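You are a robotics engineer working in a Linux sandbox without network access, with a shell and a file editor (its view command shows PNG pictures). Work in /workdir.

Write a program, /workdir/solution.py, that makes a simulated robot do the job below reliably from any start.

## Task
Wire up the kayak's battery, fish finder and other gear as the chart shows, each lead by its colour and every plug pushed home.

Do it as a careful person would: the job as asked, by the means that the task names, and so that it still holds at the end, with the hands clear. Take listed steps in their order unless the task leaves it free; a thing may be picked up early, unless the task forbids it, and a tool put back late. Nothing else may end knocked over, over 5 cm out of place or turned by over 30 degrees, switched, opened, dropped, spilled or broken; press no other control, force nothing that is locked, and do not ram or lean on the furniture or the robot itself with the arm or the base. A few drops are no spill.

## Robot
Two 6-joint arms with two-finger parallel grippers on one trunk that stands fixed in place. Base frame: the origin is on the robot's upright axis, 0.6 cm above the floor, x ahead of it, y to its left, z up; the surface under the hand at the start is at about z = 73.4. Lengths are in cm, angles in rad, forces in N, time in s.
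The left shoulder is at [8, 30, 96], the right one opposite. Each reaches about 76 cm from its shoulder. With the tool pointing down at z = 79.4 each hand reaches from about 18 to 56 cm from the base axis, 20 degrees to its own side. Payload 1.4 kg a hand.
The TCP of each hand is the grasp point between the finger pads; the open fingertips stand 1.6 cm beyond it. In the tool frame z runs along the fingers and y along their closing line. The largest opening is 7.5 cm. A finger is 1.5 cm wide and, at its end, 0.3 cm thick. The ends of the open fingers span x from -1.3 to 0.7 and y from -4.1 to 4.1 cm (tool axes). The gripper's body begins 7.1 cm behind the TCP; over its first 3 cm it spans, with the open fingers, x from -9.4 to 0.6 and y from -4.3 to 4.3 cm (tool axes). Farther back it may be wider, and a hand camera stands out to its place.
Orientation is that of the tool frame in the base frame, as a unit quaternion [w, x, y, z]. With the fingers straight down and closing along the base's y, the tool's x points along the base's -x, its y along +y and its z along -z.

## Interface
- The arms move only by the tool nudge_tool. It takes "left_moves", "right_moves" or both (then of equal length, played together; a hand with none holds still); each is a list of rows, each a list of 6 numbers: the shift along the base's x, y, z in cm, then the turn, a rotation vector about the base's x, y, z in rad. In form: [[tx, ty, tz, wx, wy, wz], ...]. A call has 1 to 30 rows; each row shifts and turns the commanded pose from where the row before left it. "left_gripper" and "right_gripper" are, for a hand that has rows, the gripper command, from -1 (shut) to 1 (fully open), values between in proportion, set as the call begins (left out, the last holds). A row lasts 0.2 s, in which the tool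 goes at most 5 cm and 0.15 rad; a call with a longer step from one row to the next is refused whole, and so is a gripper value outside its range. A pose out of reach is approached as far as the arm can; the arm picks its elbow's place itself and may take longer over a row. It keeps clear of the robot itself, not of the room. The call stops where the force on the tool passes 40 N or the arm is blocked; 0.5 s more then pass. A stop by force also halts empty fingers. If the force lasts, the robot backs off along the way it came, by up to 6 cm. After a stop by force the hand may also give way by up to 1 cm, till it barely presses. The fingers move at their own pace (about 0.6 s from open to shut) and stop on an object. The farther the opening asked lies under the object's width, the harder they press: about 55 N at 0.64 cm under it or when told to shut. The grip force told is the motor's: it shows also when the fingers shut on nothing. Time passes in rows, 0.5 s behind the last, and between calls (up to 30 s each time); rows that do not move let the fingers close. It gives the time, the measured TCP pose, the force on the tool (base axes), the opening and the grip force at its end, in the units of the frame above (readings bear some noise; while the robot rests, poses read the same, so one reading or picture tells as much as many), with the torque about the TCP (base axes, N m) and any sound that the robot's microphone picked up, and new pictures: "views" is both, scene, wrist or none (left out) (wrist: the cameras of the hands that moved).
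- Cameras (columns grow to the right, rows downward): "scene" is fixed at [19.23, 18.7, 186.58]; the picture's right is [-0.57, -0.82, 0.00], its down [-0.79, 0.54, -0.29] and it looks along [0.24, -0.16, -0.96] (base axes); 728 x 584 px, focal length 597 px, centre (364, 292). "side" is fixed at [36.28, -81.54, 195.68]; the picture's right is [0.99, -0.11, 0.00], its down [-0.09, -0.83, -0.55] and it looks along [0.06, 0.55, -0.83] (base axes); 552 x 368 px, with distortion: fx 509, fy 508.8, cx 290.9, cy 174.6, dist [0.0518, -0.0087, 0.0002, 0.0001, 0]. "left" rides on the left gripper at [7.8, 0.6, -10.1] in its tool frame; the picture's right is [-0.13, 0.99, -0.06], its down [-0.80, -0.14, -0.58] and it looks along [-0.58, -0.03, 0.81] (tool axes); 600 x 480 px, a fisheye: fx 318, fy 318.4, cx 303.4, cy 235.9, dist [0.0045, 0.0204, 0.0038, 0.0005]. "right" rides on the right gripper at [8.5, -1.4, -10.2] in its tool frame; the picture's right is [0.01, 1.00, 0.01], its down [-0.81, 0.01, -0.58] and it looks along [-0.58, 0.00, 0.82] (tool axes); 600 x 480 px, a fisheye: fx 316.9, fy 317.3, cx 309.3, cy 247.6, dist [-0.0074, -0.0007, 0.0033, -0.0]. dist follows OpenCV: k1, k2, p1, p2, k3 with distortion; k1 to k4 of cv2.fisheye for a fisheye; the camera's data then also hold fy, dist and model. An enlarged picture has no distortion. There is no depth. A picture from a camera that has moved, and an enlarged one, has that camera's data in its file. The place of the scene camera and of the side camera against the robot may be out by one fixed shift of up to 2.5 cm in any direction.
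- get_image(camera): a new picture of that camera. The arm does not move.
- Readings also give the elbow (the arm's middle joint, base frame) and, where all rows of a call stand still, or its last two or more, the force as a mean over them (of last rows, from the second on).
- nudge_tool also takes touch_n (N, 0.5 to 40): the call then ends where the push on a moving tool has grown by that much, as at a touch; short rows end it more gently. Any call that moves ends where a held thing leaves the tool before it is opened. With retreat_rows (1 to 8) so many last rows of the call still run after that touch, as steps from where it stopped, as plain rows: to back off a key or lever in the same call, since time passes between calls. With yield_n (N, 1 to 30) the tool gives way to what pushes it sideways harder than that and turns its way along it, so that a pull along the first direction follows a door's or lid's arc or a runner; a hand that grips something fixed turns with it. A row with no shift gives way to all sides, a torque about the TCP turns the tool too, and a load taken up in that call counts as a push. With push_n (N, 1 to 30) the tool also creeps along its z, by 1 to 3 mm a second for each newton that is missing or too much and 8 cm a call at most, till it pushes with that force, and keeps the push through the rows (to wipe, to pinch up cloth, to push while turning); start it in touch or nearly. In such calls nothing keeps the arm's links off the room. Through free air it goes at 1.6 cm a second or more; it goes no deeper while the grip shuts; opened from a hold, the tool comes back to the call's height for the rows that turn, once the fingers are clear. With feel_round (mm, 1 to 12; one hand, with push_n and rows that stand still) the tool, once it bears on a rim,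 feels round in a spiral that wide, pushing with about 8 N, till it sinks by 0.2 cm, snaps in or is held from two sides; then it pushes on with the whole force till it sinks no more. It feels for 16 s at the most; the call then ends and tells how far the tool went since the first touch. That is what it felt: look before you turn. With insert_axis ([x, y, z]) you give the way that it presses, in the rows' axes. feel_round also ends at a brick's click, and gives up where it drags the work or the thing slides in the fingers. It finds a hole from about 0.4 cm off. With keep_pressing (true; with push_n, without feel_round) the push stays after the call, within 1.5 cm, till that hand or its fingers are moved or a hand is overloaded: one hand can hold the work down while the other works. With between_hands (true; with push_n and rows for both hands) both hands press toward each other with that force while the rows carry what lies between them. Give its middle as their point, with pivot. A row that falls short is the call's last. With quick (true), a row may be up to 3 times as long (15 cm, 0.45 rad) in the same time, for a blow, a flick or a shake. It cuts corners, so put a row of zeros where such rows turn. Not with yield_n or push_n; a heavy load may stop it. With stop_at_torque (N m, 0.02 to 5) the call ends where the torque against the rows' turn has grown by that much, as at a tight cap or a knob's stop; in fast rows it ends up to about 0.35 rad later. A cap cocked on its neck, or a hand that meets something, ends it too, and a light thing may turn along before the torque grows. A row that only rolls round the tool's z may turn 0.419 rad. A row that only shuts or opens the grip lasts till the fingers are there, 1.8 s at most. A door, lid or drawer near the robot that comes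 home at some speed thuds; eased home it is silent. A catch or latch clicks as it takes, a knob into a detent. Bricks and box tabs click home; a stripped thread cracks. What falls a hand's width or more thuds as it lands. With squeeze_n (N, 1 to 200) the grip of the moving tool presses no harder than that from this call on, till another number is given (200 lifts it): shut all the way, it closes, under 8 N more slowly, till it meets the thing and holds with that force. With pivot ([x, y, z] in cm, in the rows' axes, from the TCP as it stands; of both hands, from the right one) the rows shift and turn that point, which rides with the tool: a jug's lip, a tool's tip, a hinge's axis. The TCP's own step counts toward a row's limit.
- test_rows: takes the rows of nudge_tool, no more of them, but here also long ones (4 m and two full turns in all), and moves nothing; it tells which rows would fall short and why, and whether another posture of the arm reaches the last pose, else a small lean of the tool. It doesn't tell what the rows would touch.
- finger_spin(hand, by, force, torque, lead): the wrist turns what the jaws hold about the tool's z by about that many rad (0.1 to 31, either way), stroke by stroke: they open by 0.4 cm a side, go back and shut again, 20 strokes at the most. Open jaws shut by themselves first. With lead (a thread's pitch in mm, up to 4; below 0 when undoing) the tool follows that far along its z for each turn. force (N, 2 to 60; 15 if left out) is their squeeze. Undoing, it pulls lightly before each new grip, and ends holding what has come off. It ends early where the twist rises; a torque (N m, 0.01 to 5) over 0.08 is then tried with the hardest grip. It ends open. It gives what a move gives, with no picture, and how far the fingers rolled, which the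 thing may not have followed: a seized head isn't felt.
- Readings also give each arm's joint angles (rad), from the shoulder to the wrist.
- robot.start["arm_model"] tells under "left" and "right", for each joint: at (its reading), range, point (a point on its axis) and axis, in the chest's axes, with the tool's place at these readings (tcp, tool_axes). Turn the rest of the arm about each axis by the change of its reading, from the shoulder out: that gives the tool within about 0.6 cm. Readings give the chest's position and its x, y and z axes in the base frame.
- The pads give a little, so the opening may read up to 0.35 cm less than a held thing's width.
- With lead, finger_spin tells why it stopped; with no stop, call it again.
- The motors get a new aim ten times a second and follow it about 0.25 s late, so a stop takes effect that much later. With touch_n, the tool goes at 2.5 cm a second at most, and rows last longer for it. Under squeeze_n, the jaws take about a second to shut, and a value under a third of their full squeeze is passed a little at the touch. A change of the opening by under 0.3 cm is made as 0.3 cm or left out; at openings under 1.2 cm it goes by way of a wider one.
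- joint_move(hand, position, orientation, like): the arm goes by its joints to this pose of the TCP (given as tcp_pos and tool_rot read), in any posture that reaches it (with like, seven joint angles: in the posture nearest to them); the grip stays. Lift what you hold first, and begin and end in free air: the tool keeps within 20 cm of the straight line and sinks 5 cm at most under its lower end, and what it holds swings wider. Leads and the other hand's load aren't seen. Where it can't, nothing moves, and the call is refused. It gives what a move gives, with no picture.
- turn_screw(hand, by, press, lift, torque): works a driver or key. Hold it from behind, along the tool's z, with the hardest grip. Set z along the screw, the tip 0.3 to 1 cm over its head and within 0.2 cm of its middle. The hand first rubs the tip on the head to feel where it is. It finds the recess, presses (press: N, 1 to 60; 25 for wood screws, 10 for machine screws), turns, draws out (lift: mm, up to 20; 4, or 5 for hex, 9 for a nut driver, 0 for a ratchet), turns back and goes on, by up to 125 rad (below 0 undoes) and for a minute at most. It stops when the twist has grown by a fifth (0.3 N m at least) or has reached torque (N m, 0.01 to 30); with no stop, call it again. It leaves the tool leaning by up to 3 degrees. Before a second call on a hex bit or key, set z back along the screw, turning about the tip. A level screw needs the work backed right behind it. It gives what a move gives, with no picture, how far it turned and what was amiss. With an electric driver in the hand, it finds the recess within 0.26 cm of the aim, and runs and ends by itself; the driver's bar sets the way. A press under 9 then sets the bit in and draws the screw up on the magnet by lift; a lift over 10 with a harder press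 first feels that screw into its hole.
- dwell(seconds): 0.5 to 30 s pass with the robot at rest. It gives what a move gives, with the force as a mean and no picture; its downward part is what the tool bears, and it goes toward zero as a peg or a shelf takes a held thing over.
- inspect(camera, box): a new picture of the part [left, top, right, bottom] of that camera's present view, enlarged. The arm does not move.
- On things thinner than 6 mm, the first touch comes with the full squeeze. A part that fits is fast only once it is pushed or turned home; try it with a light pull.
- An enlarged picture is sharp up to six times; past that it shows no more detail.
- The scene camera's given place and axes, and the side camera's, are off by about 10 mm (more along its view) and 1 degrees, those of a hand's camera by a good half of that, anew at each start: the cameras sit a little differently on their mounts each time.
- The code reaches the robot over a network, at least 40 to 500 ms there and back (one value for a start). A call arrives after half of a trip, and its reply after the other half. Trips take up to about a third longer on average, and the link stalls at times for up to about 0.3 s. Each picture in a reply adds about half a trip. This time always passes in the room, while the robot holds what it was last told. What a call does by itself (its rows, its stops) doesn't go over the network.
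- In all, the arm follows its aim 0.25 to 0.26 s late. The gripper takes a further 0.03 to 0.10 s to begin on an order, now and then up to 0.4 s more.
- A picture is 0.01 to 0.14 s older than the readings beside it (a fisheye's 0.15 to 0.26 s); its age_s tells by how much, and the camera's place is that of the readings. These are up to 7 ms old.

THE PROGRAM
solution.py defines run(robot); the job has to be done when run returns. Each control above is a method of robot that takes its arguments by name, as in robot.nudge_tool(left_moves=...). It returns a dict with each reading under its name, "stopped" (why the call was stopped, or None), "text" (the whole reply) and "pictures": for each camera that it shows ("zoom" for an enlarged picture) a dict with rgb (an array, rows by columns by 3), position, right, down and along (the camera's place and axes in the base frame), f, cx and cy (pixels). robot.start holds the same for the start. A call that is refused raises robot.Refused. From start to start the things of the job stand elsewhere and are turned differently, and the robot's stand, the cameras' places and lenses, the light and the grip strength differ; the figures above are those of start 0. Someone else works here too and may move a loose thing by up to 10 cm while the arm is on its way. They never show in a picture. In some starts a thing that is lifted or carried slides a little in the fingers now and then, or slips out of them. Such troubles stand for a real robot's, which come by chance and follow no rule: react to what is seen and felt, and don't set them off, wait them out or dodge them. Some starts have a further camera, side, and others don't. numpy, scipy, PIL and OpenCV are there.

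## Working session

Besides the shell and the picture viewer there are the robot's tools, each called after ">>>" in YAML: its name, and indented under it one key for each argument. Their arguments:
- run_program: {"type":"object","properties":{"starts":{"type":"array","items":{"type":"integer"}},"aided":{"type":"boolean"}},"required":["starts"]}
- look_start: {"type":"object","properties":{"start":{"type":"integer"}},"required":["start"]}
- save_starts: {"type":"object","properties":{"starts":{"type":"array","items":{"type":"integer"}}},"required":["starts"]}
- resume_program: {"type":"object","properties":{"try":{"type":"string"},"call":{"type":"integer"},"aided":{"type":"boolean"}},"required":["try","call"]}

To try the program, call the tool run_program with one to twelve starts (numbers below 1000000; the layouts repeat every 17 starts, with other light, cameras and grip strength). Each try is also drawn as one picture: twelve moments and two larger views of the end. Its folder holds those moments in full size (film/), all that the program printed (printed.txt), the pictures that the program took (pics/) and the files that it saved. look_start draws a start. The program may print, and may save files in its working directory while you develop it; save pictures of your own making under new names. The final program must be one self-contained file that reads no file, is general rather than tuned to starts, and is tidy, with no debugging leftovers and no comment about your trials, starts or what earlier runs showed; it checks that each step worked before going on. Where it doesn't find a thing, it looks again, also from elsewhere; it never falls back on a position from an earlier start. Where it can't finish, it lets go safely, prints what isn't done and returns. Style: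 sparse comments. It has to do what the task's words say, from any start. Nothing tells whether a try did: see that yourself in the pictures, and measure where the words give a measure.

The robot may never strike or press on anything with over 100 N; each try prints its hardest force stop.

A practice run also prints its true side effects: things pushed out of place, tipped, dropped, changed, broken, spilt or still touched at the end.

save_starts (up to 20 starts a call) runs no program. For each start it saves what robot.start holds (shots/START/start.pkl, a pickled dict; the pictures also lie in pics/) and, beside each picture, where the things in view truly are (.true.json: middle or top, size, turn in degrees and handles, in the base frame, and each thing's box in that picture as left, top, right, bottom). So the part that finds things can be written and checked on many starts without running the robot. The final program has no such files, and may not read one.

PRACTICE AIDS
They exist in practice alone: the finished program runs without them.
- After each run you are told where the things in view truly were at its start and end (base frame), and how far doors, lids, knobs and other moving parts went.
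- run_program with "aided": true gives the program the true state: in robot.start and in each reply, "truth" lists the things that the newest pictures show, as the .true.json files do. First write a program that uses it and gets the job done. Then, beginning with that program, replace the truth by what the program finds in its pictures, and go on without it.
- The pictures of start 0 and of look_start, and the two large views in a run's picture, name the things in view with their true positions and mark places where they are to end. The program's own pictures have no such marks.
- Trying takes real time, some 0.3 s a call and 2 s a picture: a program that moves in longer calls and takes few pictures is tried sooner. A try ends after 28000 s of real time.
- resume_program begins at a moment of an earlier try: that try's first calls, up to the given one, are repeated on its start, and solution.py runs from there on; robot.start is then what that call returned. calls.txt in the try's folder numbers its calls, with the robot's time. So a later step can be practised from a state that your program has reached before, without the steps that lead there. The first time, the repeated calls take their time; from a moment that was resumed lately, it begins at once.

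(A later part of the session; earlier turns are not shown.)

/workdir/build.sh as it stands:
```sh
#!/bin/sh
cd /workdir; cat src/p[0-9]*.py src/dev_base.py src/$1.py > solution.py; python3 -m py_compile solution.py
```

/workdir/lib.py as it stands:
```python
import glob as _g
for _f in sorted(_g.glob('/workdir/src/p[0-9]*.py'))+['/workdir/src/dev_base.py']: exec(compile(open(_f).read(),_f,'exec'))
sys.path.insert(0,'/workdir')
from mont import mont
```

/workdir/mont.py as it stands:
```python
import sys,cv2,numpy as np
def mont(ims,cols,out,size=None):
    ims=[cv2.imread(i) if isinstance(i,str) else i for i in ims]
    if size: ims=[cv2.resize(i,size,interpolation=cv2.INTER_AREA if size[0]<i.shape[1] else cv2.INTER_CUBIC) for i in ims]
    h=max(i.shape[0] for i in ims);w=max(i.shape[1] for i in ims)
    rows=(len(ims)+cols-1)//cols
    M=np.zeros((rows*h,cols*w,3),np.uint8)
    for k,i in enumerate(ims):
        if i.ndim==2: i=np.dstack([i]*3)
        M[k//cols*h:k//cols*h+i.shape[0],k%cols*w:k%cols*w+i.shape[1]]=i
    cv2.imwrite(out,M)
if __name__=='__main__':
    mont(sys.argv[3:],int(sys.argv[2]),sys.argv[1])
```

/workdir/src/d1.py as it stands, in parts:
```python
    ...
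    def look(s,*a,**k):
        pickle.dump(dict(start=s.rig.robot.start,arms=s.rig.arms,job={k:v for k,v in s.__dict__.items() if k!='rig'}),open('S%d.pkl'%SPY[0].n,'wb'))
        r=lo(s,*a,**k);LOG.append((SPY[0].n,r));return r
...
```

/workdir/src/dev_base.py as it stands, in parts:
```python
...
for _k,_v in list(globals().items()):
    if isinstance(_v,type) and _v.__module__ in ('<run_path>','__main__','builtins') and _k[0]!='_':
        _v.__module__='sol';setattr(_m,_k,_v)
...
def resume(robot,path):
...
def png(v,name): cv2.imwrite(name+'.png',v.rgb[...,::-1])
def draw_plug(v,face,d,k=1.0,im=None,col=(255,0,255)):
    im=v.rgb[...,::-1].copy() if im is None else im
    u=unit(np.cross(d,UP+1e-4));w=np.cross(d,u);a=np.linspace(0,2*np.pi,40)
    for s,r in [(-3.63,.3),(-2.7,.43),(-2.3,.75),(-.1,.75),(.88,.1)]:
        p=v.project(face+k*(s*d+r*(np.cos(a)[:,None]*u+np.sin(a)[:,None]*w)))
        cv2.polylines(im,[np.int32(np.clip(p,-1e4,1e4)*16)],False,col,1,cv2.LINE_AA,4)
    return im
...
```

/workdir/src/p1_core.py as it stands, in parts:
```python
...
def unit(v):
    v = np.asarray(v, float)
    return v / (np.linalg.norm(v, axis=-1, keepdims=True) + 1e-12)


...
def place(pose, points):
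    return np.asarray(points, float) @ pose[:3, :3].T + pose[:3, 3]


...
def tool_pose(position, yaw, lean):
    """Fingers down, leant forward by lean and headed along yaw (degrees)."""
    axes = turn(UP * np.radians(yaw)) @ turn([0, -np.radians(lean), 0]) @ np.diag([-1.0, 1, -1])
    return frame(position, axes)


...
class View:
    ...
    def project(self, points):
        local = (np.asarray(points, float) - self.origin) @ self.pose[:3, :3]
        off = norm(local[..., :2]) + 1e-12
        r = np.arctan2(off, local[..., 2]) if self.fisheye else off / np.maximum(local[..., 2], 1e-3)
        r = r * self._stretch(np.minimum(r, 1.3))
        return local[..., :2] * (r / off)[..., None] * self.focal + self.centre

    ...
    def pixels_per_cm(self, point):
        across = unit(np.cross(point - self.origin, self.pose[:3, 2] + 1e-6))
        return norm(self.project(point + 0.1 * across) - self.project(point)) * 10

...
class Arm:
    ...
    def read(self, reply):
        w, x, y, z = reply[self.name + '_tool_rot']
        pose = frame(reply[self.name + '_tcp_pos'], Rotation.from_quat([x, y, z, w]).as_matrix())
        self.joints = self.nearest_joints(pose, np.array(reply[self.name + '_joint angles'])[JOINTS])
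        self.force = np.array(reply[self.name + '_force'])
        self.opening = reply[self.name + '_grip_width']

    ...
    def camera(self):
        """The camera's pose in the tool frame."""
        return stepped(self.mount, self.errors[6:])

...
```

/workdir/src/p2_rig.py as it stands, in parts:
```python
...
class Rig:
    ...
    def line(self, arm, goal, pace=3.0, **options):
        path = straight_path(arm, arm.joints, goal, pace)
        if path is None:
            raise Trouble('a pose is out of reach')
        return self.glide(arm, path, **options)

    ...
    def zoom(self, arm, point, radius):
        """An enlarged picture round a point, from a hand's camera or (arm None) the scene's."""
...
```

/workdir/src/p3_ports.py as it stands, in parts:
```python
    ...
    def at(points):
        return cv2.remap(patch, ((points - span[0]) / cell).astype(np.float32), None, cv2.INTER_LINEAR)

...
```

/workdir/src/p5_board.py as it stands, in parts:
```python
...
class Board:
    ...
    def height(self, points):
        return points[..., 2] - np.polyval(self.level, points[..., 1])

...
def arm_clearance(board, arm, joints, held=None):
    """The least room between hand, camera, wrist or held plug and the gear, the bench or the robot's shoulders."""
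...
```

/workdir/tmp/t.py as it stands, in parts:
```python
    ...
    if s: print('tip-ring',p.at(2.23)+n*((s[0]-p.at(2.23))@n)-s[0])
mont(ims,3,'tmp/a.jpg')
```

```bash
cd /workdir && cat runs/016_*/printed.txt | grep -v '^ *$' | cut -c1-330 | head -60
```

```text
scale 1.0122338990801376
[11] loose_plugs  ( ) red  -> (r[47.67 35.02 74.65] y94 r0 s0.74 r[42.3   3.   74.64] y-92 r-2 s0.70)
[11] examine  r[42.3   3.   74.64] y-92 r-2 s0.70 L -> ( r[42.51  2.84 74.37] y-95 r4 s0.86 )
[14] take  G(l -0.5 l46 r12 0)  r[42.51  2.84 74.37] y-95 r4 s0.86 -> r[ 0.04 -0.    1.75] y-180 r46 s0.00
[26] gauge  L r[ 0.04 -0.    1.75] y-180 r46 s0.00 battery FINDER 0.80 -> (r[0.02 0.03 1.71] y-180 r45 s0.69 ([47.68  2.88 78.05] 0.90 0.88))
[29] gauge  L r[ 0.04 -0.    1.75] y-180 r46 s0.00 battery FINDER 0.25 -> (r[0.05 0.01 1.68] y-180 r46 s0.74 ([47.66  3.11 78.1 ] 0.89 0.35))
   push [-0.35 -0.01 -0.05] 0N:0.14,-0.04,0.10 3N:0.49,-0.05,0.26 10N:0.68,0.14,0.33 0N:0.48,0.13,-0.04 -0N:0.47,0.09,0.00 [31] push_home  L r[0.05 0.01 1.68] y-180 r46 s0.74 battery FINDER [44.25  2.71 79.3 ] -> False
[38] gauge  L r[0.05 0.01 1.68] y-180 r46 s0.74 battery FINDER 0.25 -> (r[0.13 0.06 1.52] y180 r45 s0.73 ([47.66  3.09 78.07] 0.89 0.40))
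   push [-0.48  0.13  0.08] 1N:0.02,0.03,-0.14 2N:0.40,0.03,0.09 9N:0.82,0.21,0.17 13N:1.04,0.31,0.22 17N:1.24,0.41,0.26 18N:1.74,0.47,0.32 heard: snap 2N:1.21,0.07,-0.04 1N:1.18,0.02,-0.01 [40] push_home  L r[0.13 0.06 1.52] y180 r45 s0.73 battery FINDER [44.43  2.67 79.23] -> True
[52] loose_plugs  ( ) red  -> (r[40.86 26.72 74.65] y75 r1 s0.78 r[39.89 23.18 74.66] y-102 r-0 s0.48)
[52] examine  r[40.86 26.72 74.65] y75 r1 s0.78 L -> ( r[40.97 26.88 74.59] y80 r1 s0.85 )
  # 59 force [array([-2.6, -1.3,  9.8])]
  # 60 force [array([-3.6, -3.2, 14.8])]
  # 61 force [array([-2.8, -3.4, 15.9])]
  # 62 force [array([-2.3, -4.8, 19. ])]
[54] take  G(l -0.5 l46 r0 0)  r[40.97 26.88 74.59] y80 r1 s0.85 !! the fingers do not get down beside a plug
TROUBLE the fingers do not get down beside a plug
[64] loose_plugs  ( ) white  -> (w[29.95 22.44 74.65] y111 r0 s0.80 w[ 53.64 -16.35  74.65] y-48 r0 s0.57 w[58.95 37.98 74.68] y-166 r4 s0.56)
[64] examine  w[29.95 22.44 74.65] y111 r0 s0.80 R -> ( w[30.08 22.55 74.55] y112 r2 s0.89 )
[66] take  G(r -0.5 l46 r0 0)  w[30.08 22.55 74.55] y112 r2 s0.89 -> w[-0.2  -0.    1.45] y-180 r45 s0.00
[76] gauge  R w[-0.2  -0.    1.45] y-180 r45 s0.00 battery LIGHT 0.80 -> (w[-0.15  0.16  1.47] y-179 r44 s0.73 ([48.24 -2.07 78.  ] 0.89 1.00))
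[79] gauge  R w[-0.2  -0.    1.45] y-180 r45 s0.00 battery LIGHT 0.25 -> (w[-0.07  0.06  1.01] y-174 r35 s0.67 ([48.24 -2.04 77.99] 0.89 0.28))
  # 81 force [array([-8.8, -3.2,  5.8])]
   push [-1.37 -0.06  0.24] 21N:-1.54,-0.27,0.20 24N:-1.02,-0.08,0.26 32N:-0.56,-0.23,0.41 31N:1.05,0.41,1.25 5N:-0.87,0.48,0.30 stopped in row 2 (right hand): the force on the tool passed its limit at 40 N (the readings are from after the stop); the commanded pose is now the measured one 22N:-0.83,0.45,0.17 [81] push_home  R w[
  # 88 force [array([-8.7,  1.7,  4.7])]
  # 89 force [array([-6.9,  1.5,  3.1])]
[89] gauge  R w[-0.07  0.06  1.01] y-174 r35 s0.67 battery LIGHT 0.25 -> (w[0.04 0.16 1.22] y-179 r45 s0.69 ([48.2  -1.72 78.16] 0.89 0.26))
   push [ 0.5  -0.42 -0.55] 2N:0.46,-0.53,-0.32 4N:0.58,-0.60,-0.13 3N:0.52,-0.54,-0.12 3N:0.53,-0.57,-0.13 [91] push_home  R w[0.04 0.16 1.22] y-179 r45 s0.69 battery LIGHT [45.19 -2.55 78.88] -> False
[97] gauge  R w[0.04 0.16 1.22] y-179 r45 s0.69 battery LIGHT 0.25 -> (w[-0.01  0.16  1.09] y-179 r42 s0.69 None)
   push [0.45 0.88 0.99] 3N:0.51,0.87,0.70 9N:0.63,0.74,0.69 4N:0.63,0.56,0.19 4N:0.67,0.61,0.23 [99] push_home  R w[-0.01  0.16  1.09] y-179 r42 s0.69 battery LIGHT [45.3  -2.54 79.04] -> False
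[105] gauge  R w[-0.01  0.16  1.09] y-179 r42 s0.69 battery LIGHT 0.25 -> (w[0.11 0.14 1.13] y179 r48 s0.70 None)
   push [0.32 0.91 0.87] 7N:0.44,0.69,0.84 12N:0.56,0.62,0.61 5N:0.77,0.62,0.19 7N:0.74,0.65,0.20 [107] push_home  R w[0.11 0.14 1.13] y179 r48 s0.70 battery LIGHT [45.24 -2.52 78.57] -> False
[113] gauge  R w[0.11 0.14 1.13] y179 r48 s0.70 battery LIGHT 0.25 -> (w[0.08 0.18 0.81] y179 r40 s0.67 None)
   push [0.3  1.4  1.62] 4N:0.50,0.84,0.59 13N:0.65,0.74,0.60 9N:0.58,0.77,0.56 8N:0.61,0.85,0.65 [115] push_home  R w[0.08 0.18 0.81] y179 r40 s0.67 battery LIGHT [45.58 -2.77 78.66] -> False
[121] gauge  R w[0.08 0.18 0.81] y179 r40 s0.67 battery LIGHT 0.25 -> (w[0.14 0.21 0.93] y177 r46 s0.66 ([48.2  -1.7  78.03] 0.89 0.22))
   push [0.21 0.62 0.51] 4N:0.43,0.55,0.42 5N:0.67,0.45,0.47 4N:0.62,0.49,0.42 4N:0.60,0.56,0.48 [123] push_home  R w[0.14 0.21 0.93] y177 r46 s0.66 battery LIGHT [45.42 -2.3  78.74] -> False
TROUBLE the white plug does not go into battery LIGHT
[133] loose_plugs  ( ) white  -> (w[40.77  5.59 74.64] y-77 r-0 s0.71 w[59.02 37.54 74.7 ] y-167 r5 s0.53 w[41.86 -2.9  74.65] y-43 r-2 s0.52 w[45.16 -5.56 74.62] y144 r-2 s0.52 w[37.68 -4.18 74.64] y-173 r1 s0.50)
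[133] examine  w[40.77  5.59 74.64] y-77 r-0 s0.71 L !! the white plug is not where it was seen
TROUBLE the white plug is not where it was seen
BATTERY MOVED [array([48.9 ,  3.93, 78.07]), array([49.17, -1.23, 77.99]), array([49.38, -5.83, 77.94]), array([ 49.66, -10.59,  77.89])]
[138] loose_plugs  ( ) blue  -> (b[ 37.67 -48.8   74.64] y-94 r0 s0.71 b[32.57 -8.91 74.66] y110 r-0 s0.67)
[138] examine  b[ 37.67 -48.8   74.64] y-94 r0 s0.71 R -> ( b[ 37.93 -49.11  74.52] y-96 r3 s0.87 )
  # 141 the right forearm leant on something, up to 36 N | hardest press of base, trunk or arm so far: 36 N | stopped in row 15 (right hand): the arm was blocked (forearm on something outside); the commanded pose is now the measured one [(array([-0.7, -1.3,  0.6]), 2.5)]
[140] take  G(r -0.5 l46 r0 0)  b[ 37.93 -49.11  74.52] y-96 r3 s0.87 !! the right arm was stopped: stopped in row 15 (right hand): the arm was blocked (forearm on something outside); the commanded pose is now the measured one
TROUBLE the right arm was stopped: stopped in row 15 (right hand): the arm was blocked (forearm on something outside); the commanded pose is now the measured one
  # 142 hardest press of base, trunk or arm so far: 36 N [(array([0.7, 0.4, 0.6]), 2.53), (array([-0.9,  0.2, -1.3]), 2.5)]
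[142] loose_plugs  ( ) blue  -> (b[32.6  -8.81 74.65] y109 r1 s0.71 b[ 37.68 -48.64  74.66] y-93 r-0 s0.70)
  # 143 hardest press of base, trunk or arm so far: 36 N [(array([-0.7, -0.8,  0.1]), 2.5)]
[142] examine  b[ 37.68 -48.64  74.66] y-93 r-0 s0.70 R -> ( b[ 37.9  -49.06  74.46] y-96 r0 s0.88 )
  # 145 the right forearm leant on something, up to 24 N | hardest press of base, trunk or arm so far: 36 N [(array([-4. , -3.9,  1.6]), 2.5)]
[144] take  G(r -0.5 l46 r0 0)  b[ 37.9  -49.06  74.46] y-96 r0 s0.88 !! a plug has moved
TROUBLE a plug has moved
  # 147 the right forearm leant on something, up to 24 N | hardest press of base, trunk or arm so far: 36 N | stopped in row 3 (right hand): the arm was blocked; the commanded pose is now the measured one [(array([ 0.6, -0.8, -0.5]), 2.53), (array([-0.8,  0.8,  0.1]), 2.5)]
[147] loose_plugs  ( ) green  -> (g[37.87 -6.19 74.65] y88 r-1 s0.63)
  # 148 hardest press of base, trunk or arm so far: 36 N [(array([-0.5, -1. ,  0.1]), 2.53)]
  # 149 the right forearm leant on something, up to 21 N | hardest press of base, trunk or arm so far: 36 N | stopped in row 5 (right hand): the arm was blocked; the commanded pose is now the measured one [(array([-1.2,  0.4, -0.6]), 2.5)]
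[147] examine  g[37.87 -6.19 74.65] y88 r-1 s0.63 R !! the right arm was stopped: stopped in row 5 (right hand): the arm was blocked; the commanded pose is now the measured one
TROUBLE the right arm was stopped: stopped in row 5 (right hand): the arm was blocked; the commanded pose is now the measured one
  # 150 hardest press of base, trunk or arm so far: 36 N [(array([-0.9,  0.4, -1.5]), 2.53), (array([-1.4, -0.8, -0.6]), 2.5)]
```

```bash
cd /workdir && cat runs/016_*/printed.txt | grep -v '^ *$' | sed 's/hardest press of base, trunk or arm so far: [0-9]* N//g' | grep -v '^  # [0-9]*  \[' | cut -c1-250 | tail -n +57 | grep -v 'gauge\|loose' | head -32; ls runs/016_start47/film
```

```text
[150] examine  g[37.79 -6.08 74.67] y-112 r0 s0.65 L !! the green plug is not where it was seen
TROUBLE the green plug is not where it was seen
[155] examine  y[40.2  -5.44 74.63] y-83 r-3 s0.74 L -> ( y[40.53 -5.6  74.5 ] y-89 r1 s0.87 )
[158] take  G(l -0.5 l46 r0 0)  y[40.53 -5.6  74.5 ] y-89 r1 s0.87 -> y[-0.34  0.    1.49] y180 r46 s0.00
   push [-0.07 -0.11  0.19] 0N:-0.13,0.05,-0.10  1N:0.27,0.09,0.23  6N:0.64,0.18,0.29  11N:0.93,0.19,0.38  13N:1.12,0.20,0.43  14N:1.52,0.24,0.48 heard: snap  4N:1.02,0.07,0.03  1N:1.01,0.00,0.06  [172] push_home  L y[-0.25  0.    1.4 ] y-180 r39 s0.
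[183] examine  y[35.89 42.88 74.64] y81 r-4 s0.75 L -> ( y[35.89 43.02 74.62] y83 r-2 s0.89 )
[185] take  G(l -0.5 l46 r0 0)  y[35.89 43.02 74.62] y83 r-2 s0.89 -> y[-0.21 -0.    1.53] y180 r46 s0.00
   push [-0.44 -0.03 -0.11] 2N:0.08,-0.01,0.04  2N:0.21,-0.04,0.12  4N:0.47,-0.07,0.30  9N:0.74,-0.08,0.40  11N:1.09,-0.13,0.47  13N:1.35,-0.13,0.53 heard: snap  7N:1.01,-0.06,0.02  3N:1.00,-0.03,0.08  [201] push_home  L y[-0.22 -0.01  1.42] y-179 r4
[212] examine  r[39.8  28.52 74.64] y85 r-2 s0.71 L -> ( r[39.91 28.81 74.53] y91 r-1 s0.85 )
[214] take  G(l -0.5 l46 r0 0)  r[39.91 28.81 74.53] y91 r-1 s0.85 !! the fingers do not get down beside a plug
TROUBLE the fingers do not get down beside a plug
[224] examine  w[34.48  9.71 74.64] y79 r1 s0.82 R -> ( w[34.59  9.82 74.59] y77 r1 s0.88 )
[227] take  G(r -0.5 l46 r0 0)  w[34.59  9.82 74.59] y77 r1 s0.88 -> w[-0.28  0.    1.61] y-180 r46 s0.00
   push [-1.35 -0.13  0.22] 17N:-1.47,-0.29,0.15  18N:-0.97,-0.14,0.27  27N:-0.59,-0.30,0.36  29N:0.77,-0.19,1.07  0N:-1.46,-0.13,0.34  stopped in row 3 (right hand): the force on the tool passed its limit at 42 N (the readings are from after the sto
   push [-0.31 -1.29 -1.34] 0N:-0.13,-0.59,-0.78  2N:0.01,-0.54,-0.52  1N:-0.08,-0.31,-0.49  -1N:-0.10,-0.32,-0.53  [251] push_home  R w[-0.24  0.11  1.62] y-178 r44 s0.64 battery LIGHT [45.64 -1.6  78.82] -> False
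   push [-0.39 -0.04  0.02] 2N:-0.14,-0.07,-0.09  4N:0.01,-0.22,0.02  11N:0.37,-0.36,0.11  14N:0.60,-0.42,0.16  18N:0.93,-0.51,0.22  25N:1.10,-0.57,0.26 heard: snap  10N:0.60,-0.22,-0.09  5N:0.57,-0.20,-0.01  [259] push_home  R w[-0.16  0.12  1.32] y
TROUBLE no white plug can be taken
[272] examine  b[ 37.53 -48.79  74.67] y-96 r0 s0.70 R -> ( b[ 37.94 -49.11  74.49] y-97 r2 s0.87 )
  # 275 the right forearm leant on something, up to 28 N |  [(array([-4.1, -6. ,  1.5]), 2.46)]
[274] take  G(r -0.5 l46 r0 0)  b[ 37.94 -49.11  74.49] y-97 r2 s0.87 !! a plug has moved
TROUBLE a plug has moved
  # 277 the right forearm leant on something, up to 27 N |  | stopped in row 3 (right hand): the arm was blocked; the commanded pose is now the measured one [(array([0.5, 0.5, 1.3]), 2.52), (array([-0.9, -0.3,  0.1]), 2.46)]
[277] examine  b[33.54 -7.9  74.63] y-86 r-1 s0.55 L !! the blue plug is not where it was seen
TROUBLE the blue plug is not where it was seen
[282] examine  g[37.63 -6.45 74.65] y89 r0 s0.68 R -> ( g[37.62 -6.38 74.44] y91 r-1 s0.79 )
[285] take  G(r -0.5 l46 r0 0)  g[37.62 -6.38 74.44] y91 r-1 s0.79 -> g[-0.22 -0.    1.64] y180 r46 s0.00
   push [-0.51  0.    0.03] 6N:-0.46,-0.07,-0.07  7N:-0.24,-0.08,0.07  16N:0.31,-0.14,0.43  24N:0.46,-0.25,0.51  26N:0.58,-0.32,0.60  30N:1.01,-0.59,0.77  18N:0.34,-0.35,0.39  6N:0.30,-0.39,0.48  [302] push_home  R g[-0.4   0.15  1.39] y-179 r38 s0.7
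   push [-0.58  0.2   0.03] 1N:-0.13,0.13,-0.05  5N:0.35,-0.03,0.20  19N:0.61,-0.24,0.41  26N:0.76,-0.35,0.52  25N:1.05,-0.59,0.77  13N:0.51,-0.34,0.44  5N:0.51,-0.35,0.51  [314] push_home  R g[-0.38  0.18  1.37] y180 r38 s0.71 battery SOLAR [ 46.25 
   push [-0.53  0.18 -0.13] 2N:0.02,0.02,0.04  2N:0.63,0.03,0.43  13N:0.81,-0.04,0.51  10N:0.48,-0.01,0.36  4N:0.43,0.02,0.42  [325] push_home  R g[-0.34  0.18  1.33] y180 r38 s0.71 battery SOLAR [ 46.32 -10.89  79.01] -> False
   push [-0.5   0.12  0.03] 5N:-0.28,-0.06,-0.06  9N:0.30,0.04,0.30  20N:0.52,-0.12,0.45  30N:0.67,-0.27,0.58  28N:1.47,-0.69,1.08  16N:0.88,-0.52,0.83  6N:0.77,-0.60,0.90  [334] push_home  R g[-0.34  0.18  1.31] y180 r38 s0.72 battery SOLAR [ 46.34 
   push [-0.67  0.09 -0.09] 3N:0.24,-0.04,0.01  3N:1.09,0.08,0.59  10N:0.79,-0.04,0.54  3N:0.77,-0.02,0.60  [345] push_home  R g[-0.32  0.18  1.28] y180 r38 s0.73 battery SOLAR [ 46.39 -11.14  78.74] -> False
   push [-0.42 -0.07  0.03] 2N:-0.07,0.10,0.03  4N:1.18,0.01,0.78  9N:0.97,-0.08,0.62  5N:0.95,-0.07,0.70  [353] push_home  R g[-0.39  0.17  1.39] y180 r38 s0.71 battery SOLAR [ 46.23 -10.63  78.78] -> False
00_0s.png
01_46s.png
02_70s.png
03_107s.png
04_139s.png
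05_200s.png
06_247s.png
07_349s.png
08_438s.png
09_602s.png
10_705s.png
11_806s.png
```

View /workdir/runs/016_start47/film.png

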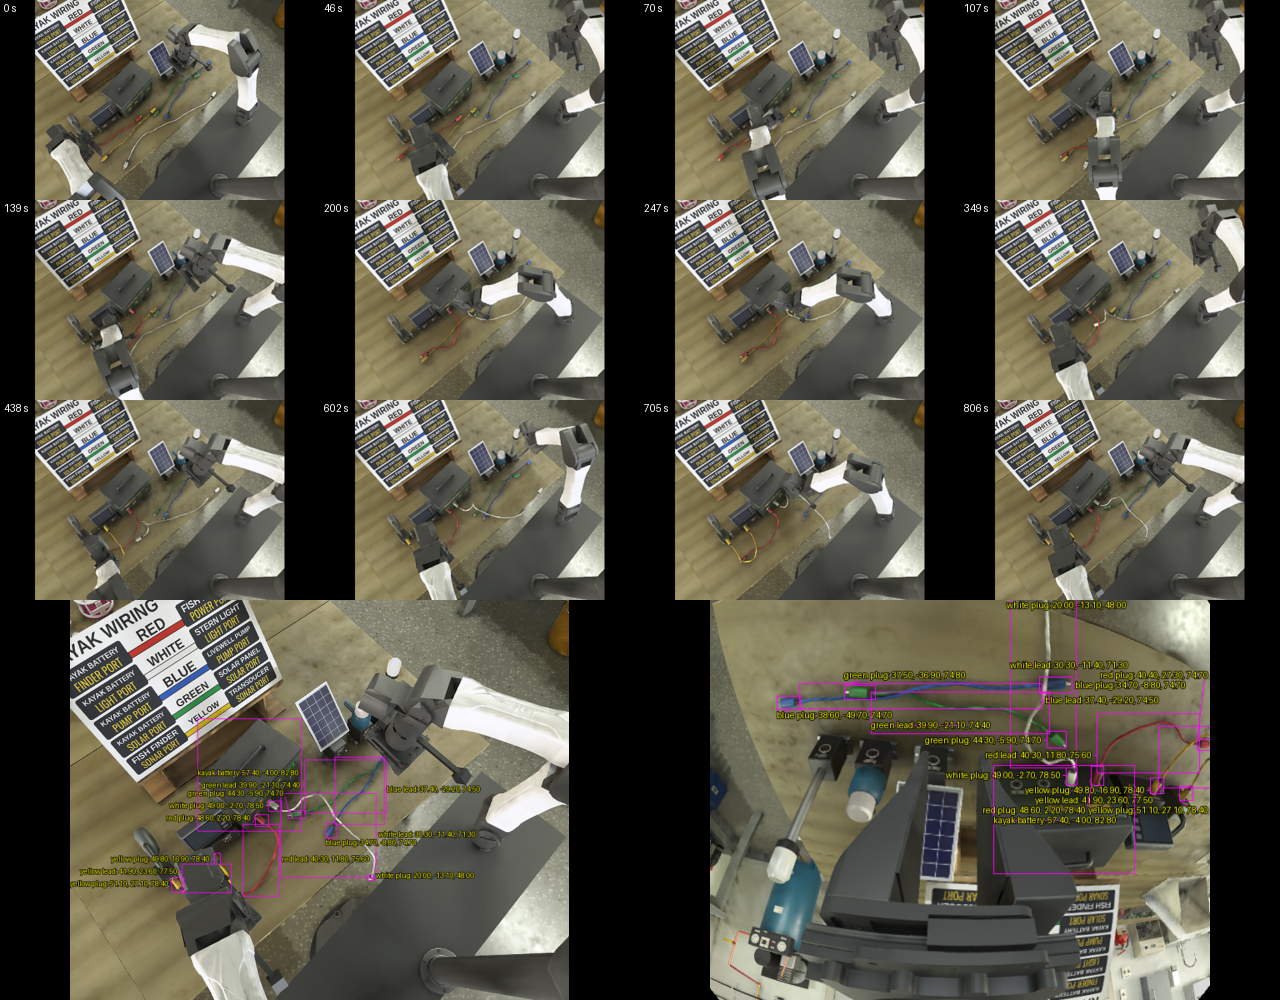

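```bash
cd /workdir && cat > fits.py <<'E'
exec(open('lib.py').read())
def tile(v,p,g=None,tag='',S=300):
    im=v.rgb[...,::-1].copy()
    im=draw_plug(v,p.at(1.35),p.axis,p.scale,im)
    x,y=v.project(p.centre);w=int(min(600,v.pixels_per_cm(p.centre)*(3.2 if abs(p.axis@unit(p.centre-v.origin))>.92 else 7)))
    im=cv2.resize(cv2.getRectSubPix(im,(w,w),(float(np.clip(x,0,599)),float(np.clip(y,0,599)))),(S,S),interpolation=cv2.INTER_AREA)[::-1,::-1].copy()
    cv2.putText(im,tag+' %.2f'%p.score,(2,14),0,.5,(0,255,0));return im
if __name__=='__main__':
    D=pickle.load(open(glob.glob('runs/%s/L.pkl'%sys.argv[1])[0],'rb'))
    sel=eval('lambda n,p,sp:'+sys.argv[2])
    mont([tile(v,r,p,str(n)) for n,v,p,up,sp,re,r in D['fits'] if sel(n,r,sp)][:24],6,'tmp/a.jpg')
E
python3 fits.py '016*' 'sp[1]<.1 and (n<92 or 160<n<245 or 290<n<305)'
cat > src/e7.py <<'E'
def run(robot):
    rig,D=resume(robot,'016_start47/S50.pkl');L,R=rig.arms
    print(L.pose,place(L.pose,L.camera[:3,3]),L.camera[:3,3],R.camera[:3,3])
    b=D['job']['board'];print(arm_clearance(b,L,L.joints),b.height(place(L.pose,L.camera[:3,3])))
    rig.line(R,tool_pose([30,-20,90],40,40));rig.line(R,tool_pose([30,-2,79],55,45),opening=7.5)
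    png(rig.zoom(R,place(L.pose,[4,0,-8]),12),'z0');png(rig.zoom(None,place(L.pose,[0,0,-8]),18),'z1');png(rig.look(R),'z2')
    print(' '*3000)
E
ls runs/016_start47/S*; ./build.sh e7
```

```text
runs/016_start47/S131.pkl
runs/016_start47/S136.pkl
runs/016_start47/S141.pkl
runs/016_start47/S146.pkl
runs/016_start47/S149.pkl
runs/016_start47/S153.pkl
runs/016_start47/S182.pkl
runs/016_start47/S211.pkl
runs/016_start47/S223.pkl
runs/016_start47/S269.pkl
runs/016_start47/S271.pkl
runs/016_start47/S276.pkl
runs/016_start47/S280.pkl
runs/016_start47/S361.pkl
runs/016_start47/S379.pkl
runs/016_start47/S50.pkl
runs/016_start47/S63.pkl
runs/016_start47/S9.pkl
```

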